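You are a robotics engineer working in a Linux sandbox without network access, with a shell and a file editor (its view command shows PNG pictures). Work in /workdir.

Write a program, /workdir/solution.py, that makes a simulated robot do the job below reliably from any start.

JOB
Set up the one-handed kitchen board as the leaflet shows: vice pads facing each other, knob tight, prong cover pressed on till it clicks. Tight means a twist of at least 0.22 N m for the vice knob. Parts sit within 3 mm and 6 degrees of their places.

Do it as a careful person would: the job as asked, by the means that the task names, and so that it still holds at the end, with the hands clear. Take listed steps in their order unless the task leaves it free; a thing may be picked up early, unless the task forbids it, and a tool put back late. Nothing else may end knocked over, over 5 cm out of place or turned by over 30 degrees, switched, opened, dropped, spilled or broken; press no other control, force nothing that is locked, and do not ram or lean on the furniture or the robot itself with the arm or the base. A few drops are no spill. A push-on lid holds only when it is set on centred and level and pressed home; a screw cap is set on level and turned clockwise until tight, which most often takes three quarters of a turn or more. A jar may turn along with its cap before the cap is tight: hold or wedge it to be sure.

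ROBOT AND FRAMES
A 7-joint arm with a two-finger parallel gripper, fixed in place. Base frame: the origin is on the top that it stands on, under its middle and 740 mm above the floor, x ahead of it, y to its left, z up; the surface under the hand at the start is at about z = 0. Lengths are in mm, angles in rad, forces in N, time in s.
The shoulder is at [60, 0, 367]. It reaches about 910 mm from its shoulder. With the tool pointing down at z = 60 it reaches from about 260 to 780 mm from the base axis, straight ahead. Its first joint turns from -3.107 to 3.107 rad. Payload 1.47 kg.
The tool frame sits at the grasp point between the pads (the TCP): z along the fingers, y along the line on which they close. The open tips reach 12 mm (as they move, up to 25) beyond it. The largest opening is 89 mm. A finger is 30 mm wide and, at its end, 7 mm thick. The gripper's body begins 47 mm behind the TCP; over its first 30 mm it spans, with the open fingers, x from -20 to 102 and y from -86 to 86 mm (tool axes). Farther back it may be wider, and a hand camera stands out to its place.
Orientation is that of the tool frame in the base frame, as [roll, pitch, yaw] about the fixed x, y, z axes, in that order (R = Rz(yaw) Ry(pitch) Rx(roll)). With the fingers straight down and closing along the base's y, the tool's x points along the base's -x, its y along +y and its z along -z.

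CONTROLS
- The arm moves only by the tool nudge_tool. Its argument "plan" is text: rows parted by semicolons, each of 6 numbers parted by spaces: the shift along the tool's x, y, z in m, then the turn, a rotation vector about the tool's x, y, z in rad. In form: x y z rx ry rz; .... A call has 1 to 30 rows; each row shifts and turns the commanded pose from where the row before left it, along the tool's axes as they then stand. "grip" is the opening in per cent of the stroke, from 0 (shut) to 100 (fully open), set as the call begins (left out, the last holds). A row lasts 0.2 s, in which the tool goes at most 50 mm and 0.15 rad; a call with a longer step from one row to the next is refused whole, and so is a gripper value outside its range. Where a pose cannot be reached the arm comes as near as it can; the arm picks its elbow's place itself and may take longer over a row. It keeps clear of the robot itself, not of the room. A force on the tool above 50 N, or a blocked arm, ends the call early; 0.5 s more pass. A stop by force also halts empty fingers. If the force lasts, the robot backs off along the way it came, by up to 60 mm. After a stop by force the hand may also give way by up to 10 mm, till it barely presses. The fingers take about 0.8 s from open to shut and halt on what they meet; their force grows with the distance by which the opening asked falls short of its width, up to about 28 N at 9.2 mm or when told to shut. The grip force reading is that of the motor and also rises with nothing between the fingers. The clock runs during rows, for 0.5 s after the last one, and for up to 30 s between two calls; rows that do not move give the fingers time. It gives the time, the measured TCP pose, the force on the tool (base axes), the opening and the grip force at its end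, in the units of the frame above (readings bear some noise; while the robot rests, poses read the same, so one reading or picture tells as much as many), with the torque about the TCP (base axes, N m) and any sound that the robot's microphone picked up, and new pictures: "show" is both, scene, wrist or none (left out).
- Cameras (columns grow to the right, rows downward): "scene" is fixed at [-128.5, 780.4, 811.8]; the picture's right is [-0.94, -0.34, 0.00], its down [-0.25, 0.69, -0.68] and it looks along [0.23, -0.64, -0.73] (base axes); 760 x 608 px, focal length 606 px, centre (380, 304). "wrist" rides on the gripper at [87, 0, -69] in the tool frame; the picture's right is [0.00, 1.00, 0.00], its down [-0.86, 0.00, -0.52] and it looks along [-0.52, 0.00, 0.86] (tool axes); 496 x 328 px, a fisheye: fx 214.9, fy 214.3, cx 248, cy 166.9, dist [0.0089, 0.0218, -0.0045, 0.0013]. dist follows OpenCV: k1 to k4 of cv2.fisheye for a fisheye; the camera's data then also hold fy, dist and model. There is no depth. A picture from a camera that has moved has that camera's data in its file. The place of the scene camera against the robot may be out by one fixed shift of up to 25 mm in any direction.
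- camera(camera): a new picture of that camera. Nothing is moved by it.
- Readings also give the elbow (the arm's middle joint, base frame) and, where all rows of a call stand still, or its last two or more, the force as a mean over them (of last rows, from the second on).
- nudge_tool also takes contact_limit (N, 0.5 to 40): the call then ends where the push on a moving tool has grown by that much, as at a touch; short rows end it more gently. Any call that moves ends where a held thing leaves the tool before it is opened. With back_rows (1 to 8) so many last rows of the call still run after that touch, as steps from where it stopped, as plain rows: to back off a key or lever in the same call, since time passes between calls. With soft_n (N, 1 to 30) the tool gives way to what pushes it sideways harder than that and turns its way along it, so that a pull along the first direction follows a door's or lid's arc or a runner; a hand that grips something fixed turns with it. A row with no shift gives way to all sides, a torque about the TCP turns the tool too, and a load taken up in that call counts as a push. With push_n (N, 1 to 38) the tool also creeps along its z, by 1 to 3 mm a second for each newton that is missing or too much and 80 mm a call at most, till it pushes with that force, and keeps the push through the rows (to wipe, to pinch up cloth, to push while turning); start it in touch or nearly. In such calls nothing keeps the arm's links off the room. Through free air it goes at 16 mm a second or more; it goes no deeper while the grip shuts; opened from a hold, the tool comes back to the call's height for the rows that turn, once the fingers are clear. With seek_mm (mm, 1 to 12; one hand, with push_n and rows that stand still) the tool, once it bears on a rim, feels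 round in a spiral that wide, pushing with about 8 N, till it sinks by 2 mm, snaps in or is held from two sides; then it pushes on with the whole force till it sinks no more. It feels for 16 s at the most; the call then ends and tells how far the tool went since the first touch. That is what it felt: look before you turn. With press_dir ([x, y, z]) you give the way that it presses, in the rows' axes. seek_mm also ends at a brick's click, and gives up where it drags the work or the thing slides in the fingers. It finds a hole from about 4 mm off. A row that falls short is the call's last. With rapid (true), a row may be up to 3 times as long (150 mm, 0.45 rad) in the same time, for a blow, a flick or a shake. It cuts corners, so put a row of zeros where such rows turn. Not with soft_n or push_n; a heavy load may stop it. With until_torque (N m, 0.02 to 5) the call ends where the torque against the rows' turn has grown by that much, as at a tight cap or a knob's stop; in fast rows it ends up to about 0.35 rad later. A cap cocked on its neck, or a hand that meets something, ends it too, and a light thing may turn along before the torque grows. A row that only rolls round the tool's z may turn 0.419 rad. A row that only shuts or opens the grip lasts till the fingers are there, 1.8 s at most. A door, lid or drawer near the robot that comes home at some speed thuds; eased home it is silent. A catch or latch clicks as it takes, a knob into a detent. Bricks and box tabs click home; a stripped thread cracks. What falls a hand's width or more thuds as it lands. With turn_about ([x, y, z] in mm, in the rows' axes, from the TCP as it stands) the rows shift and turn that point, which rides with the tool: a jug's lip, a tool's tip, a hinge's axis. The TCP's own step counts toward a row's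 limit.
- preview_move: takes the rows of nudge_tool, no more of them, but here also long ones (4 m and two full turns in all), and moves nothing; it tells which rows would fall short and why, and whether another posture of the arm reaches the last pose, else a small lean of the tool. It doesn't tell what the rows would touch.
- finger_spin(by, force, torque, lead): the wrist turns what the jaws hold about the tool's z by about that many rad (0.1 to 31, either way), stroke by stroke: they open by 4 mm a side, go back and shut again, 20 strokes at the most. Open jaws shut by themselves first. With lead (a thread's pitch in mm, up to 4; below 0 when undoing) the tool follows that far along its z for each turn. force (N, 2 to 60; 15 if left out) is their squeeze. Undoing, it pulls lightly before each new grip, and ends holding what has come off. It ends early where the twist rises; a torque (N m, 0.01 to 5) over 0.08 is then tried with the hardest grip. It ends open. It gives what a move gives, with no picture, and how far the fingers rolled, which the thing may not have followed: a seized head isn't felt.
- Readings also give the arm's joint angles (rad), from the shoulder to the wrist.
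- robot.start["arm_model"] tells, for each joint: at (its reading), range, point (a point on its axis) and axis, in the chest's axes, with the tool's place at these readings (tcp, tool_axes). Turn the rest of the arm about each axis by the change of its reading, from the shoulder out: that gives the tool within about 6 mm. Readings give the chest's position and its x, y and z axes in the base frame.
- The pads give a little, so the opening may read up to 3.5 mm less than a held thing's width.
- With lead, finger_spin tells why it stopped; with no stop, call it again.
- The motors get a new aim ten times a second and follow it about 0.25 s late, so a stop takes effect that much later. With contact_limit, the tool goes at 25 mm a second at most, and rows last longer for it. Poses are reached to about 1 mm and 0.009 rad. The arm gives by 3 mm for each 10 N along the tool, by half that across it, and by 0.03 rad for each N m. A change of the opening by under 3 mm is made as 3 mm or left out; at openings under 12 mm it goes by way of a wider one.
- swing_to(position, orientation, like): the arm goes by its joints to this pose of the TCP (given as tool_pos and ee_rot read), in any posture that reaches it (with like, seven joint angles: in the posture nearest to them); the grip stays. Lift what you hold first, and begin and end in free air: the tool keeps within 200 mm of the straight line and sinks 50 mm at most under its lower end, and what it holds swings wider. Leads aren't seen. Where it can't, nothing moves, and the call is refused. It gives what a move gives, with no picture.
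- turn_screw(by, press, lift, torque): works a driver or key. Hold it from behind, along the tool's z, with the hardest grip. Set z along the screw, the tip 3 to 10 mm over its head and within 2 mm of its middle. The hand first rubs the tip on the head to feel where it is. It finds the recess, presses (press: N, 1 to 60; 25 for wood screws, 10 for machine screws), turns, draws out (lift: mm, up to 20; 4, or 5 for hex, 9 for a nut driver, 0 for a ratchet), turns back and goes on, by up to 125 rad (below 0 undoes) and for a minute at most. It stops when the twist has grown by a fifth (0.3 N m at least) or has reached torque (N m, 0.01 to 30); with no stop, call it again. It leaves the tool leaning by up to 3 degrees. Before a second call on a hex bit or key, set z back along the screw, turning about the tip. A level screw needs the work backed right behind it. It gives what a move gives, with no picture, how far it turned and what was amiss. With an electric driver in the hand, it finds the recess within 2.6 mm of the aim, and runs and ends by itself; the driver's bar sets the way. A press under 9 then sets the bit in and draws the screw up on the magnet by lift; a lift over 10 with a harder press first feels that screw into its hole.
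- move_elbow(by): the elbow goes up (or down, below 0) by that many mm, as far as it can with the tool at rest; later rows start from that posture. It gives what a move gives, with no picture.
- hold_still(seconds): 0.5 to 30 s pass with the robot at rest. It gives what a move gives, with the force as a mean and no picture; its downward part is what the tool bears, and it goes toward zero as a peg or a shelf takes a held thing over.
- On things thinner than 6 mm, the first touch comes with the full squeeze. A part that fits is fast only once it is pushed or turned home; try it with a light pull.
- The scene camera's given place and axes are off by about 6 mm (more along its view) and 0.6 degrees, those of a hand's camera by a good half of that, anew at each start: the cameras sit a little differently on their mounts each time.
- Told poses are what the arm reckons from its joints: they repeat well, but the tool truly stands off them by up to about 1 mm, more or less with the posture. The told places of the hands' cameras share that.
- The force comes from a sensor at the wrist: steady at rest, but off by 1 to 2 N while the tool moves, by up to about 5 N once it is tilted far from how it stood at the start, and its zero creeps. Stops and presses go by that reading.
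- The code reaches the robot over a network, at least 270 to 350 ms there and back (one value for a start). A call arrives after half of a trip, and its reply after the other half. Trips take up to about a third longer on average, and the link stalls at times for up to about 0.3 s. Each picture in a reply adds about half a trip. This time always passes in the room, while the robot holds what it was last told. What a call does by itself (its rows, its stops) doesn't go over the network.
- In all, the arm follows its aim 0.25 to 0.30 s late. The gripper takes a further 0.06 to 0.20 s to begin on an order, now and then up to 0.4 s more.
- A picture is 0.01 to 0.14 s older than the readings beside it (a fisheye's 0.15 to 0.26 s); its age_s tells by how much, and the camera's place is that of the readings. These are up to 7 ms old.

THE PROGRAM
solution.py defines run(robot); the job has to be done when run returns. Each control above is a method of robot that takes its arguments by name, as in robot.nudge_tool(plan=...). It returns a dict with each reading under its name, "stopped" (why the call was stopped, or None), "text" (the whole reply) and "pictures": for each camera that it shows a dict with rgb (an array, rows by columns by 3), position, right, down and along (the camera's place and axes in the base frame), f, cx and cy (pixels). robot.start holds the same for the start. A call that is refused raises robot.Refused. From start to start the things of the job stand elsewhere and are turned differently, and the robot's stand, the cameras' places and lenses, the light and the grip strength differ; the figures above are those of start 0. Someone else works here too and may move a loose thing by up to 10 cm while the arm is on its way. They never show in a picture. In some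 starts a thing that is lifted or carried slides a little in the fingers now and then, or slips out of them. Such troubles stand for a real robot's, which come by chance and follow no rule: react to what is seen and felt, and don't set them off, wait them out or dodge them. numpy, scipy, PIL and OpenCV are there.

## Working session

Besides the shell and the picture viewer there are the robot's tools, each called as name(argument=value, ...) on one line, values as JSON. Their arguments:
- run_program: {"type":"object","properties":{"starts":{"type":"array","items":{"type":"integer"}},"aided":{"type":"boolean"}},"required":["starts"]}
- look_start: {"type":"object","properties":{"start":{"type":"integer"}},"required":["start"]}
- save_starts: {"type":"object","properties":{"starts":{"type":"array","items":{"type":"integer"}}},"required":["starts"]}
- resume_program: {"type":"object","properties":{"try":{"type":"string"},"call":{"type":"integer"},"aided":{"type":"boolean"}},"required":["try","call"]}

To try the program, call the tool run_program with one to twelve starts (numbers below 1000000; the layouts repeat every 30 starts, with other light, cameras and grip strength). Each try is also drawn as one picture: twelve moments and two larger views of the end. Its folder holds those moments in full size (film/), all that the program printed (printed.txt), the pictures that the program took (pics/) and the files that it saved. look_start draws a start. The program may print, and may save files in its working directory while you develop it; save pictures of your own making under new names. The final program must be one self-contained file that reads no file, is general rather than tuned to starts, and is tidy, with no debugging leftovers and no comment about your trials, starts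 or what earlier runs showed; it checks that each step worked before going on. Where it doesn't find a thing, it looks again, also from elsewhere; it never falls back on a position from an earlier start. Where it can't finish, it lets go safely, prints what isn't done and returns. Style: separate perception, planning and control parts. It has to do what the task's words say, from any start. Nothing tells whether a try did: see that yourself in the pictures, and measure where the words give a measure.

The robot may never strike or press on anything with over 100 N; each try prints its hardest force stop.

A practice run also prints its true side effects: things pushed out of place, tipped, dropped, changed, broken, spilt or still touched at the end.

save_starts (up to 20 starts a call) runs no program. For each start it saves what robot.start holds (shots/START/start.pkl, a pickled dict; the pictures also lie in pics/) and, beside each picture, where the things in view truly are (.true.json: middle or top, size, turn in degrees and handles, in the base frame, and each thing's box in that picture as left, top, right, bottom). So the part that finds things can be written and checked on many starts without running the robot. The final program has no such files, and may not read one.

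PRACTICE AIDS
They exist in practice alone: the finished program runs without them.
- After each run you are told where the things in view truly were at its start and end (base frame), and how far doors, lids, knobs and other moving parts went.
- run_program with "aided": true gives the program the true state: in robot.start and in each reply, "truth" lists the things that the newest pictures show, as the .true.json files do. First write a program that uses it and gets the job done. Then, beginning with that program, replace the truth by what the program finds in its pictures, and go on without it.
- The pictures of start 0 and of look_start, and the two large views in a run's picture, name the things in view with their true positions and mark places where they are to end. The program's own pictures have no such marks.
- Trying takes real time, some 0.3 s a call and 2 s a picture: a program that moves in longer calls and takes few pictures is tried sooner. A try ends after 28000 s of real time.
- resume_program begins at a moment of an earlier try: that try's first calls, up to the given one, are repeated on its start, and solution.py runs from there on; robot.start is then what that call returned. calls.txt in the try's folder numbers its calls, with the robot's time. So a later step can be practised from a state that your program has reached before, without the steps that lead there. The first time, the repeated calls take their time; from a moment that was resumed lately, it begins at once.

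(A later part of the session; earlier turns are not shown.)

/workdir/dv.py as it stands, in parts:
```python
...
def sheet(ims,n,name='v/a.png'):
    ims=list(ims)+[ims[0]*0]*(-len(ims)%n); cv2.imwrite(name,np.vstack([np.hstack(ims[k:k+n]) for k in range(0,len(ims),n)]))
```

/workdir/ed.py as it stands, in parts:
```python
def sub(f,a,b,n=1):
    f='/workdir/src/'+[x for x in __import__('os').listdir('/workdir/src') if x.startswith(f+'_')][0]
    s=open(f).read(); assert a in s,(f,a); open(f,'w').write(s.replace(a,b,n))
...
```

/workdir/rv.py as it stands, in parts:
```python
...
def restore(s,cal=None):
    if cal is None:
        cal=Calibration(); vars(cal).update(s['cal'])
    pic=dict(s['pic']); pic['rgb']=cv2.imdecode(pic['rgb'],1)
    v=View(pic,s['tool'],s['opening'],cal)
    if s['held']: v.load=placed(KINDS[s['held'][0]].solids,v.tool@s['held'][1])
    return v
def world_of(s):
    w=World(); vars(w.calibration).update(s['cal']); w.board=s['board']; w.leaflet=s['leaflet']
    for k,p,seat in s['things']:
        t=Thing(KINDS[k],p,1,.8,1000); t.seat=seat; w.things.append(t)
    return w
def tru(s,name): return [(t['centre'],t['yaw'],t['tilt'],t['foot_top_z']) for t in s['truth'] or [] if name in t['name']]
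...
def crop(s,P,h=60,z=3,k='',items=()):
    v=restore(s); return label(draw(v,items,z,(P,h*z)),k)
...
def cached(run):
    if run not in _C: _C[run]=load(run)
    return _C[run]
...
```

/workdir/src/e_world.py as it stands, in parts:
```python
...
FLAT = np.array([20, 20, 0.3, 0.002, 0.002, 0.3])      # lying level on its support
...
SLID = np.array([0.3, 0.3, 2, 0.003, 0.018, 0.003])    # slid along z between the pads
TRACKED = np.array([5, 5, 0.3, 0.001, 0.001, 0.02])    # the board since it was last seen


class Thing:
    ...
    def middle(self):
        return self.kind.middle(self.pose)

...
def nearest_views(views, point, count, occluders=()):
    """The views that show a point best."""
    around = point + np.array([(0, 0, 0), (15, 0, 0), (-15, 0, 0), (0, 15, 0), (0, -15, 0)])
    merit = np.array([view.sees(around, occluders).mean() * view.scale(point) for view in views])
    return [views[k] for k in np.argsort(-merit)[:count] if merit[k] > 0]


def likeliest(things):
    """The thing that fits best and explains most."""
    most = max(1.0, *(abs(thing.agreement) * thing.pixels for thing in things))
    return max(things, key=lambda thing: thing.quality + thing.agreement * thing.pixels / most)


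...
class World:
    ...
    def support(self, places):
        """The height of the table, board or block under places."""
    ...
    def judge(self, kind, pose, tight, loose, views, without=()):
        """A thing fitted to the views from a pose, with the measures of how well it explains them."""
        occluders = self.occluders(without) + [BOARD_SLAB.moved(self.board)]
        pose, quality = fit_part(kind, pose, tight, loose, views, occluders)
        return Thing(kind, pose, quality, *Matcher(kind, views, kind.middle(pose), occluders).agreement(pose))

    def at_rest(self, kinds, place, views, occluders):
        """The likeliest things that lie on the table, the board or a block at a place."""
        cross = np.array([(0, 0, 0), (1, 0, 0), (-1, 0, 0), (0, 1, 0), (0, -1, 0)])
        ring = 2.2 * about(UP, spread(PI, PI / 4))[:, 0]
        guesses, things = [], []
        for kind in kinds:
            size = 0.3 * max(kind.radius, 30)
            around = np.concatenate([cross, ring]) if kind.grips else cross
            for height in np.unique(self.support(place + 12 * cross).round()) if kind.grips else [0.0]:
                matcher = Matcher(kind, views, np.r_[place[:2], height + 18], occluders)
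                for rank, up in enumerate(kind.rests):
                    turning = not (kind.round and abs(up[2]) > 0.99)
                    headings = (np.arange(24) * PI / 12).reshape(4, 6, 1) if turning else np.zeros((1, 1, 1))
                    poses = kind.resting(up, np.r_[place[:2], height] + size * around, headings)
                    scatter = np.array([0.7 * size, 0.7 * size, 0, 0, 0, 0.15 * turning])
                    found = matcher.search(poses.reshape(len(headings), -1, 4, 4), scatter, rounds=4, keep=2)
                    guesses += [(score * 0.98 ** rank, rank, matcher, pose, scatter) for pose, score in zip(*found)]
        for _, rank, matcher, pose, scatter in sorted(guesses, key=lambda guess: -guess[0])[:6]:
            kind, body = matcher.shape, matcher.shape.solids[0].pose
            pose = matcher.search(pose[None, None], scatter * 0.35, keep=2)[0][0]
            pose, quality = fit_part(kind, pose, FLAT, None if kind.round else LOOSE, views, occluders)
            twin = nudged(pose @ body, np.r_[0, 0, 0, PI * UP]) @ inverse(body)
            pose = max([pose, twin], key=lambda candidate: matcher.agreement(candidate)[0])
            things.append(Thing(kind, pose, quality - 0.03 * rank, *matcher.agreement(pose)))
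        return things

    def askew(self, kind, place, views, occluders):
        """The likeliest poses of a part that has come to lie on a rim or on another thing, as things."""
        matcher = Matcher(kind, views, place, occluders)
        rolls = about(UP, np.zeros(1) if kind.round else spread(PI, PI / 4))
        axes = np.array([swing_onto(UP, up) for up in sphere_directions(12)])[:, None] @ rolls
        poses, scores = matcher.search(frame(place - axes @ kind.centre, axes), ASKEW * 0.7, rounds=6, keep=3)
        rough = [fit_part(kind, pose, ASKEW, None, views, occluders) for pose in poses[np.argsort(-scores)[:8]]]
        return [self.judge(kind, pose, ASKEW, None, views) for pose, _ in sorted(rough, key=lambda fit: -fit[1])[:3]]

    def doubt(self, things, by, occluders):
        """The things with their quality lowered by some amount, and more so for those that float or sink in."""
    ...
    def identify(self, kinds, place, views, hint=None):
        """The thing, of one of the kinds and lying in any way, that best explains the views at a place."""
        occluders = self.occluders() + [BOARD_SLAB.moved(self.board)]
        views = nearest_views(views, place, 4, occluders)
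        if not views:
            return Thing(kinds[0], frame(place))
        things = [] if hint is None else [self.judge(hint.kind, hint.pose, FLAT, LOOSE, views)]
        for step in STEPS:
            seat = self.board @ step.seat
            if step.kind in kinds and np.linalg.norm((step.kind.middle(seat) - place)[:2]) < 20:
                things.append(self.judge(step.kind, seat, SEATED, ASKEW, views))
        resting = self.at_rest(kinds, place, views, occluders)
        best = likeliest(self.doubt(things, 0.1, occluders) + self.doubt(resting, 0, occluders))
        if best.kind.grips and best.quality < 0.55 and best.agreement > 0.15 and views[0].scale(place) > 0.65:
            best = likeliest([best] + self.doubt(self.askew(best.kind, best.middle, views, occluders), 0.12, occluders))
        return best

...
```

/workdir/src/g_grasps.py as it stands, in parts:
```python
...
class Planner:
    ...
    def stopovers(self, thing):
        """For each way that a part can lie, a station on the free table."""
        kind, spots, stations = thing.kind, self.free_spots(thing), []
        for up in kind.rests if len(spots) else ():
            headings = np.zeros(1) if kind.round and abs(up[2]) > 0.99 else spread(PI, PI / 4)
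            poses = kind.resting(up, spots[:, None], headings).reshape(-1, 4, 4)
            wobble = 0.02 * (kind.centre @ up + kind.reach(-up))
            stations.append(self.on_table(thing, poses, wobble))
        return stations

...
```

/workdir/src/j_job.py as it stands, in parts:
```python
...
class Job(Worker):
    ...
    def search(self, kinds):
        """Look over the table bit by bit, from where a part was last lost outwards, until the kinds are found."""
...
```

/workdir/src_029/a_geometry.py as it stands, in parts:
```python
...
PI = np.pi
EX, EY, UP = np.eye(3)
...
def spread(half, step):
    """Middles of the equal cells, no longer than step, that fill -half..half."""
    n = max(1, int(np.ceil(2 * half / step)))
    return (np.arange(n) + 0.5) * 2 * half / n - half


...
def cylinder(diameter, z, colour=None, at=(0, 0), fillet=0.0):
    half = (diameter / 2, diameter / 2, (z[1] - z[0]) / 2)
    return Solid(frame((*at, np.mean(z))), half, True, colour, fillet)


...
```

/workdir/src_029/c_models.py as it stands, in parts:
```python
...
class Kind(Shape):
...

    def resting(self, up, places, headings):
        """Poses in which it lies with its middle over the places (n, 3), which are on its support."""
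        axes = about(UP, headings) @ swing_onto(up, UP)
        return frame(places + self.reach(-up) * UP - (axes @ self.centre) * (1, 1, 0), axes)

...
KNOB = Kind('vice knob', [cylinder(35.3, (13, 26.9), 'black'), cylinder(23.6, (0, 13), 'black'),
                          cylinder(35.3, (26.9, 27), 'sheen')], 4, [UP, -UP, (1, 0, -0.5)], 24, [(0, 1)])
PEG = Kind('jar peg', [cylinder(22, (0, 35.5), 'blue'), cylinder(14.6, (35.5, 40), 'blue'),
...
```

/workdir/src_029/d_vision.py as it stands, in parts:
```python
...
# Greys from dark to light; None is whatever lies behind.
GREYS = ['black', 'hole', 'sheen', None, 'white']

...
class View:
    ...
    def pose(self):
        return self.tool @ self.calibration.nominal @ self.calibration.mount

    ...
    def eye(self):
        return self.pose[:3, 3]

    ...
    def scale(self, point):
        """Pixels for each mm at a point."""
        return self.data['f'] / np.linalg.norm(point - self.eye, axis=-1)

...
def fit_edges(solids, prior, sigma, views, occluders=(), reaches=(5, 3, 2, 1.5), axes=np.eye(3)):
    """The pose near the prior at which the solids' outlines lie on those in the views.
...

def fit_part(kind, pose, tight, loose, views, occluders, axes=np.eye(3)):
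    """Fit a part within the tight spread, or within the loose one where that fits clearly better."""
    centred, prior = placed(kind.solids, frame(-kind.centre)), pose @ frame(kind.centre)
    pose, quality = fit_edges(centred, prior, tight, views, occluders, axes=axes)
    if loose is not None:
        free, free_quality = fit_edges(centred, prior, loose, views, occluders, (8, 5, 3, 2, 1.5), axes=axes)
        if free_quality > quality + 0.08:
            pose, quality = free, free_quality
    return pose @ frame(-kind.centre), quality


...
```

View /workdir/v/a.png

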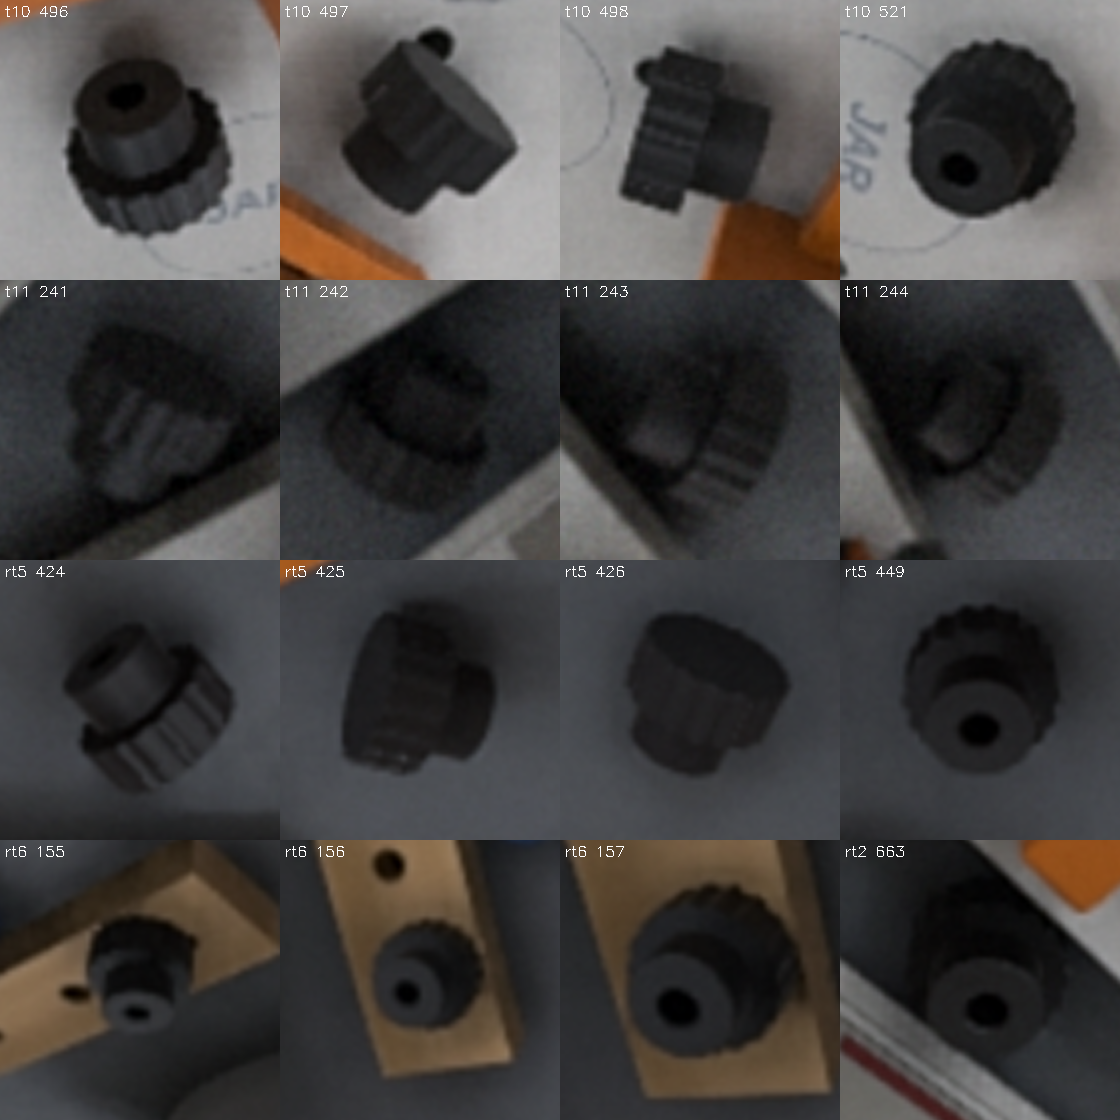

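```bash
cd /workdir && cat ed.py && python - <<'EOF'
from ed import *
sub('c',"""                          cylinder(35.3, (26.9, 27), 'sheen')], 4, [UP, -UP, (1, 0, -0.5)], 24, [(0, 1)])""",
"""                          cylinder(35.3, (26.9, 27), 'sheen'), cylinder(8.5, (-0.02, 0), 'bore')],
            4, [UP, EX, -UP], 24, [(0, 1), (1, 1)])""")
sub('d',"GREYS = ['black',","GREYS = ['bore', 'black',")
EOF
cat > q.py <<'EOF'
from rv import *
ims=[]
for run,ks,K in [('033_start10',(496,497,498),KNOB),('033_start10',(519,520,521),KNOB),('033_start11',(241,242,243),KNOB),('033_start5',(424,425,426),KNOB),('033_start5',(447,448,449),KNOB),('033_start6',(155,156,157),KNOB),('033_start2',(661,662,663),KNOB)]:
    V=cached(run)
    w=world_of(V[ks[-1]]); w.things=[t for t in w.things if t.kind is not K]
    views=[restore(V[k],w.calibration) for k in ks]
    T=tru(V[ks[-1]],'knob'); print(run,ks,T)
    t=w.identify([K],np.array(T[0][0],float)+(4,-3,0),views)
    print('  =>',t.middle.round(1),t.pose[2,:3].round(2),t.belief)
    ims+=[crop(V[k],np.array(T[0][0],float),35,3,'%s %d'%(run[-3:],k),[t.solids]) for k in ks]
sheet(ims,6)
EOF
OMP_NUM_THREADS=1 python q.py
```

```text
def sub(f,a,b,n=1):
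    f='/workdir/src/'+[x for x in __import__('os').listdir('/workdir/src') if x.startswith(f+'_')][0]
    s=open(f).read(); assert a in s,(f,a); open(f,'w').write(s.replace(a,b,n))
def between(f,a,b,new):
    f='/workdir/src/'+[x for x in __import__('os').listdir('/workdir/src') if x.startswith(f+'_')][0]
    s=open(f).read(); i=s.index(a); j=s.index(b,i) if b else len(s); open(f,'w').write(s[:i]+new+s[j:])
033_start10 (496, 497, 498) [([304.0, -3.0, 46.0], 91.0, 90, [25.0, 67.0])]
  
   vice kn up[-0.  0. -1.] q0.15 a0.65 p4541 | vice kn up[-0.  0.  1.] q0.37 a0.59 p4510 | vice kn up[1. 0. 0.] q0.21 a0.58 p4516 | vice kn up[ 1.  0. -0.] q0.17 a0.58 p4363 | vice kn up[ 1. -0. -0.] q0.22 a0.57 p4355 | vice kn up[ 1. -0.  0.] q0.12 a0.53 p4381 |
   vice kn up[0.2 0.  1. ] q-0.41 a0.64 p4248 | vice kn up[-0.7 -0.7  0.1] q-0.24 a0.66 p4296 | vice kn up[ 0.2 -0.9  0.2] q0.17 a0.61 p4267 |
  => [300.3  -3.8  46. ] [-0.  0.  1.] 0.9645922182331447
033_start10 (519, 520, 521) [([281.0, 2.0, 42.0], 70.0, 180, [28.0, 55.0])]
  
   vice kn up[-0. -0. -1.] q0.93 a0.67 p4991 | vice kn up[ 1. -0.  0.] q0.25 a0.61 p5129 | vice kn up[ 0. -0.  1.] q0.28 a0.55 p5378 | vice kn up[ 1.  0. -0.] q0.26 a0.61 p5088 | vice kn up[1. 0. 0.] q0.21 a0.51 p4942 | vice kn up[ 1. -0.  0.] q0.26 a0.47 p5309 |
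  => [281.3   2.1  36.4] [-0. -0. -1.] 1.5971535222209476
033_start11 (241, 242, 243) [([385.0, -103.0, 18.0], 18.0, 90, [-7.0, 43.0])]
  
   vice kn up[0. 0. 1.] q0.21 a0.67 p4558 | vice kn up[ 0. -0. -1.] q0.11 a0.64 p4437 | vice kn up[1. 0. 0.] q0.12 a0.64 p4246 | vice kn up[1. 0. 0.] q0.11 a0.64 p4247 | vice kn up[ 1. -0.  0.] q0.21 a0.63 p3958 | vice kn up[ 1. -0. -0.] q0.08 a0.63 p4240 |
   vice kn up[0.1 0.3 0.9] q0.12 a0.67 p4890 | vice kn up[-0.3 -0.3 -0.9] q0.16 a0.63 p4655 | vice kn up[-0.5  0.1 -0.9] q0.13 a0.61 p5393 |
  => [ 382.5 -104.5   18. ] [0. 0. 1.] 0.8872086846310191
033_start5 (424, 425, 426) [([277.0, -194.0, 18.0], 172.0, 90, [-3.0, 39.0])]
  
   vice kn up[0. 0. 1.] q0.29 a0.62 p4149 | vice kn up[ 1.  0. -0.] q0.71 a0.67 p3792 | vice kn up[-0. -0. -1.] q0.14 a0.62 p4123 | vice kn up[ 1.  0. -0.] q0.71 a0.67 p3792 | vice kn up[ 1.  0. -0.] q0.22 a0.59 p3716 | vice kn up[ 1.  0. -0.] q0.29 a0.56 p3966 |
  => [ 277.3 -189.7   17.6] [ 1.  0. -0.] 1.3757102594628072
033_start5 (447, 448, 449) [([261.0, -173.0, 14.0], 179.0, 180, [0.0, 27.0])]
  
   vice kn up[ 0. -0. -1.] q0.90 a0.62 p2115 | vice kn up[0. 0. 1.] q0.28 a0.59 p2131 | vice kn up[ 1. -0. -0.] q0.19 a0.57 p2187 | vice kn up[ 1. -0. -0.] q0.19 a0.57 p2186 | vice kn up[ 1. -0. -0.] q0.27 a0.55 p2021 | vice kn up[ 1.  0. -0.] q0.26 a0.50 p2089 |
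  => [ 261.2 -173.2    8.9] [ 0. -0. -1.] 1.52779615968017
033_start6 (155, 156, 157) [([-33.0, -221.0, 34.0], 118.0, 180, [20.0, 47.0])]
  
   vice kn up[-0.  0.  1.] q0.32 a0.23 p3133 | vice kn up[ 0.  0. -1.] q0.85 a0.25 p3095 | vice kn up[1. 0. 0.] q0.22 a0.17 p2663 | vice kn up[1. 0. 0.] q0.28 a0.16 p2911 | vice kn up[ 1.  0. -0.] q0.25 a0.17 p2606 | vice kn up[ 1.  0. -0.] q0.25 a0.11 p3013 |
  => [ -32.9 -221.5   29.6] [ 0.  0. -1.] 1.0971058964453275
033_start2 (661, 662, 663) [([425.0, -370.0, 14.0], -65.0, 180, [0.0, 27.0])]
  
   vice kn up[0. 0. 1.] q0.19 a0.63 p2302 | vice kn up[ 1. -0.  0.] q0.18 a0.57 p2278 | vice kn up[ 1. -0. -0.] q0.20 a0.57 p2290 | vice kn up[ 1. -0. -0.] q0.15 a0.57 p2192 | vice kn up[ 0. -0. -1.] q0.04 a0.57 p2342 | vice kn up[ 1. -0.  0.] q-0.40 a0.60 p1606 |
   vice kn up[-0.5 -0.3 -0.8] q0.18 a0.55 p2577 | vice kn up[-0.2  0.  -1. ] q0.16 a0.52 p2581 | vice kn up[-0.2 -0.4  0.9] q-0.13 a0.64 p2088 |
  => [ 417.6 -382.4   18.2] [0. 0. 1.] 0.8172546007966907
```

View /workdir/v/a.png

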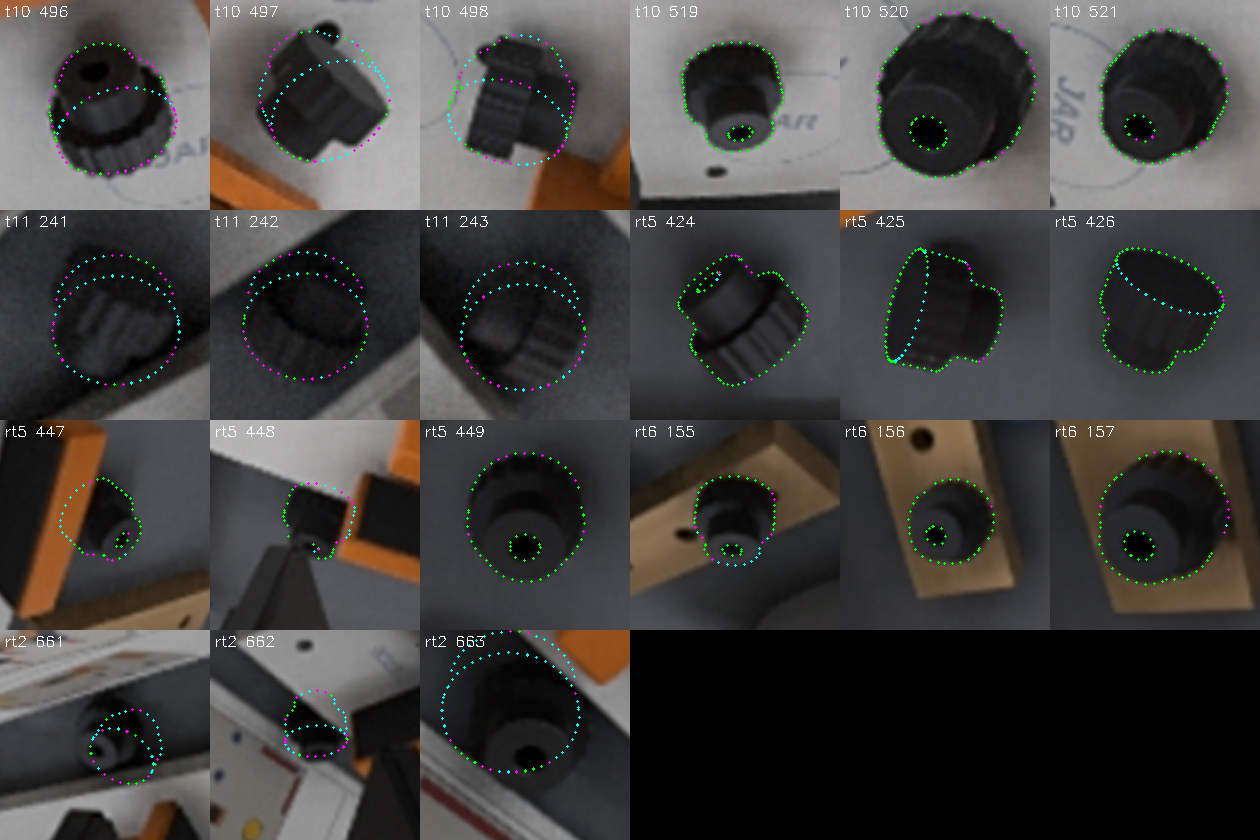

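```bash
cd /workdir && python - <<'EOF'
from ed import *
sub('c',"""    def resting(self, up, places, headings):""","""    def headings(self, up, step):
        \"\"\"The headings that make a difference while it lies with a direction up.\"\"\"
        return np.zeros(1) if self.round and abs(up[2]) > 0.99 else spread(PI, step / 2)

    def resting(self, up, places, headings):""".replace('step / 2','step'))
sub('g',"""            headings = np.zeros(1) if kind.round and abs(up[2]) > 0.99 else spread(PI, PI / 4)
            poses = kind.resting(up, spots[:, None], headings).reshape(-1, 4, 4)""","""            poses = kind.resting(up, spots[:, None], kind.headings(up, PI / 4)).reshape(-1, 4, 4)""")
sub('e',"""TRACKED = np.array([5, 5, 0.3, 0.001, 0.001, 0.02])    # the board since it was last seen
""","""TRACKED = np.array([5, 5, 0.3, 0.001, 0.001, 0.02])    # the board since it was last seen
CROSS = np.array([(0, 0, 0), (1, 0, 0), (-1, 0, 0), (0, 1, 0), (0, -1, 0)])
""")
sub('e',"""point + np.array([(0, 0, 0), (15, 0, 0), (-15, 0, 0), (0, 15, 0), (0, -15, 0)])""","point + 15 * CROSS")
sub('e',"""        cross = np.array([(0, 0, 0), (1, 0, 0), (-1, 0, 0), (0, 1, 0), (0, -1, 0)])
""","")
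sub('e',"np.concatenate([cross, ring]) if kind.grips else cross","np.concatenate([CROSS, ring]) if kind.grips else CROSS")
sub('e',"place + 12 * cross","place + 12 * CROSS")
sub('e',"""    def askew(self,""","""    def by_outline(self, kind, place, views, occluders):
        \"\"\"The things at rest near a place whose outlines fit best. Shade misleads a search for black by colour.\"\"\"
        places = np.concatenate([place + 7 * CROSS, place + 15 * CROSS[1:]])
        places[:, 2] = self.support(places)
        poses = np.concatenate([kind.resting(up, places[:, None], kind.headings(up, PI / 6)).reshape(-1, 4, 4)
                                for up in kind.rests])
        rough = [fit_part(kind, pose, FLAT, None, views, occluders, reaches=(6, 3, 2)) for pose in poses]
        return [self.judge(kind, pose, FLAT, None, views) for pose, _ in sorted(rough, key=lambda fit: -fit[1])[:5]]

    def askew(self,""")
sub('e',"""        if best.kind.grips and best.quality < 0.55 and best.agreement > 0.15 and views[0].scale(place) > 0.65:
            best = likeliest([best] + self.doubt(self.askew(best.kind, best.middle, views, occluders), 0.12, occluders))
        return best""","""        for search, by in [(self.by_outline, 0)] * (best.kind is KNOB) + [(self.askew, 0.12)]:
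            if best.kind.grips and best.quality < 0.55 and best.agreement > 0.15 and views[0].scale(place) > 0.65:
                best = likeliest([best] + self.doubt(search(best.kind, best.middle, views, occluders), by, occluders))
        return best""")
sub('d',"""def fit_part(kind, pose, tight, loose, views, occluders, axes=np.eye(3)):""","""def fit_part(kind, pose, tight, loose, views, occluders, axes=np.eye(3), reaches=(5, 3, 2, 1.5)):""")
sub('d',"fit_edges(centred, prior, tight, views, occluders, axes=axes)","fit_edges(centred, prior, tight, views, occluders, reaches, axes)")
sub('d',"occluders, (8, 5, 3, 2, 1.5), axes=axes)","occluders, (8, *reaches), axes)")
EOF
sed -i 's/    t=w.identify/    t0=time.time(); t=w.identify/; s/t.belief)$/t.belief,time.time()-t0)/' q.py
OMP_NUM_THREADS=1 python q.py
```

```text
033_start10 (496, 497, 498) [([304.0, -3.0, 46.0], 91.0, 90, [25.0, 67.0])]
  
   vice kn up[-0.  0. -1.] q0.15 a0.65 p4541 | vice kn up[-0.  0.  1.] q0.37 a0.59 p4510 | vice kn up[1. 0. 0.] q0.21 a0.58 p4516 | vice kn up[ 1.  0. -0.] q0.17 a0.58 p4363 | vice kn up[ 1. -0. -0.] q0.22 a0.57 p4355 | vice kn up[ 1. -0.  0.] q0.12 a0.53 p4381 |
   vice kn up[ 1. -0.  0.] q0.93 a0.68 p3943 | vice kn up[1. 0. 0.] q0.93 a0.68 p3943 | vice kn up[1. 0. 0.] q0.93 a0.68 p3943 | vice kn up[ 1. -0.  0.] q0.93 a0.68 p3943 | vice kn up[ 1. -0.  0.] q0.93 a0.68 p3943 |
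  => [298.9  -3.5  45.2] [ 1. -0.  0.] 1.6128225369579305 11.241388320922852
033_start10 (519, 520, 521) [([281.0, 2.0, 42.0], 70.0, 180, [28.0, 55.0])]
  
   vice kn up[-0. -0. -1.] q0.93 a0.67 p4991 | vice kn up[ 1. -0.  0.] q0.25 a0.61 p5129 | vice kn up[ 0. -0.  1.] q0.28 a0.55 p5378 | vice kn up[ 1.  0. -0.] q0.26 a0.61 p5088 | vice kn up[1. 0. 0.] q0.21 a0.51 p4942 | vice kn up[ 1. -0.  0.] q0.26 a0.47 p5309 |
  => [281.3   2.1  36.4] [-0. -0. -1.] 1.5971535222209476 0.9310574531555176
033_start11 (241, 242, 243) [([385.0, -103.0, 18.0], 18.0, 90, [-7.0, 43.0])]
  
   vice kn up[0. 0. 1.] q0.21 a0.67 p4558 | vice kn up[ 0. -0. -1.] q0.11 a0.64 p4437 | vice kn up[1. 0. 0.] q0.12 a0.64 p4246 | vice kn up[1. 0. 0.] q0.11 a0.64 p4247 | vice kn up[ 1. -0.  0.] q0.21 a0.63 p3958 | vice kn up[ 1. -0. -0.] q0.08 a0.63 p4240 |
   vice kn up[ 1. -0.  0.] q0.35 a0.62 p4210 | vice kn up[ 1. -0.  0.] q0.35 a0.62 p4212 | vice kn up[ 1. -0.  0.] q0.35 a0.62 p4213 | vice kn up[ 1. -0.  0.] q0.21 a0.55 p4133 | vice kn up[ 1.  0. -0.] q0.21 a0.62 p3592 |
   vice kn up[0.1 0.3 0.9] q0.12 a0.67 p4890 | vice kn up[-0.3 -0.3 -0.9] q0.16 a0.63 p4655 | vice kn up[-0.5  0.1 -0.9] q0.13 a0.61 p5393 |
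  => [ 382.5 -104.5   18. ] [0. 0. 1.] 0.8872086846310191 12.38881778717041
033_start5 (424, 425, 426) [([277.0, -194.0, 18.0], 172.0, 90, [-3.0, 39.0])]
  
   vice kn up[0. 0. 1.] q0.29 a0.62 p4149 | vice kn up[ 1.  0. -0.] q0.71 a0.67 p3792 | vice kn up[-0. -0. -1.] q0.14 a0.62 p4123 | vice kn up[ 1.  0. -0.] q0.71 a0.67 p3792 | vice kn up[ 1.  0. -0.] q0.22 a0.59 p3716 | vice kn up[ 1.  0. -0.] q0.29 a0.56 p3966 |
  => [ 277.3 -189.7   17.6] [ 1.  0. -0.] 1.3757102594628072 0.716468334197998
033_start5 (447, 448, 449) [([261.0, -173.0, 14.0], 179.0, 180, [0.0, 27.0])]
  
   vice kn up[ 0. -0. -1.] q0.90 a0.62 p2115 | vice kn up[0. 0. 1.] q0.28 a0.59 p2131 | vice kn up[ 1. -0. -0.] q0.19 a0.57 p2187 | vice kn up[ 1. -0. -0.] q0.19 a0.57 p2186 | vice kn up[ 1. -0. -0.] q0.27 a0.55 p2021 | vice kn up[ 1.  0. -0.] q0.26 a0.50 p2089 |
  => [ 261.2 -173.2    8.9] [ 0. -0. -1.] 1.52779615968017 0.6617441177368164
033_start6 (155, 156, 157) [([-33.0, -221.0, 34.0], 118.0, 180, [20.0, 47.0])]
  
   vice kn up[-0.  0.  1.] q0.32 a0.23 p3133 | vice kn up[ 0.  0. -1.] q0.85 a0.25 p3095 | vice kn up[1. 0. 0.] q0.22 a0.17 p2663 | vice kn up[1. 0. 0.] q0.28 a0.16 p2911 | vice kn up[ 1.  0. -0.] q0.25 a0.17 p2606 | vice kn up[ 1.  0. -0.] q0.25 a0.11 p3013 |
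  => [ -32.9 -221.5   29.6] [ 0.  0. -1.] 1.0971058964453275 0.7265205383300781
033_start2 (661, 662, 663) [([425.0, -370.0, 14.0], -65.0, 180, [0.0, 27.0])]
  
   vice kn up[0. 0. 1.] q0.19 a0.63 p2302 | vice kn up[ 1. -0.  0.] q0.18 a0.57 p2278 | vice kn up[ 1. -0. -0.] q0.20 a0.57 p2290 | vice kn up[ 1. -0. -0.] q0.15 a0.57 p2192 | vice kn up[ 0. -0. -1.] q0.04 a0.57 p2342 | vice kn up[ 1. -0.  0.] q-0.40 a0.60 p1606 |
   vice kn up[-0. -0. -1.] q0.69 a0.49 p2273 | vice kn up[ 1.  0. -0.] q0.37 a0.60 p1440 | vice kn up[ 1. -0. -0.] q0.27 a0.60 p1957 | vice kn up[1. 0. 0.] q0.31 a0.60 p1951 | vice kn up[ 1. -0. -0.] q0.28 a0.53 p2190 |
  => [ 423.7 -369.2    8.6] [-0. -0. -1.] 1.1844727895409854 8.271697044372559
```

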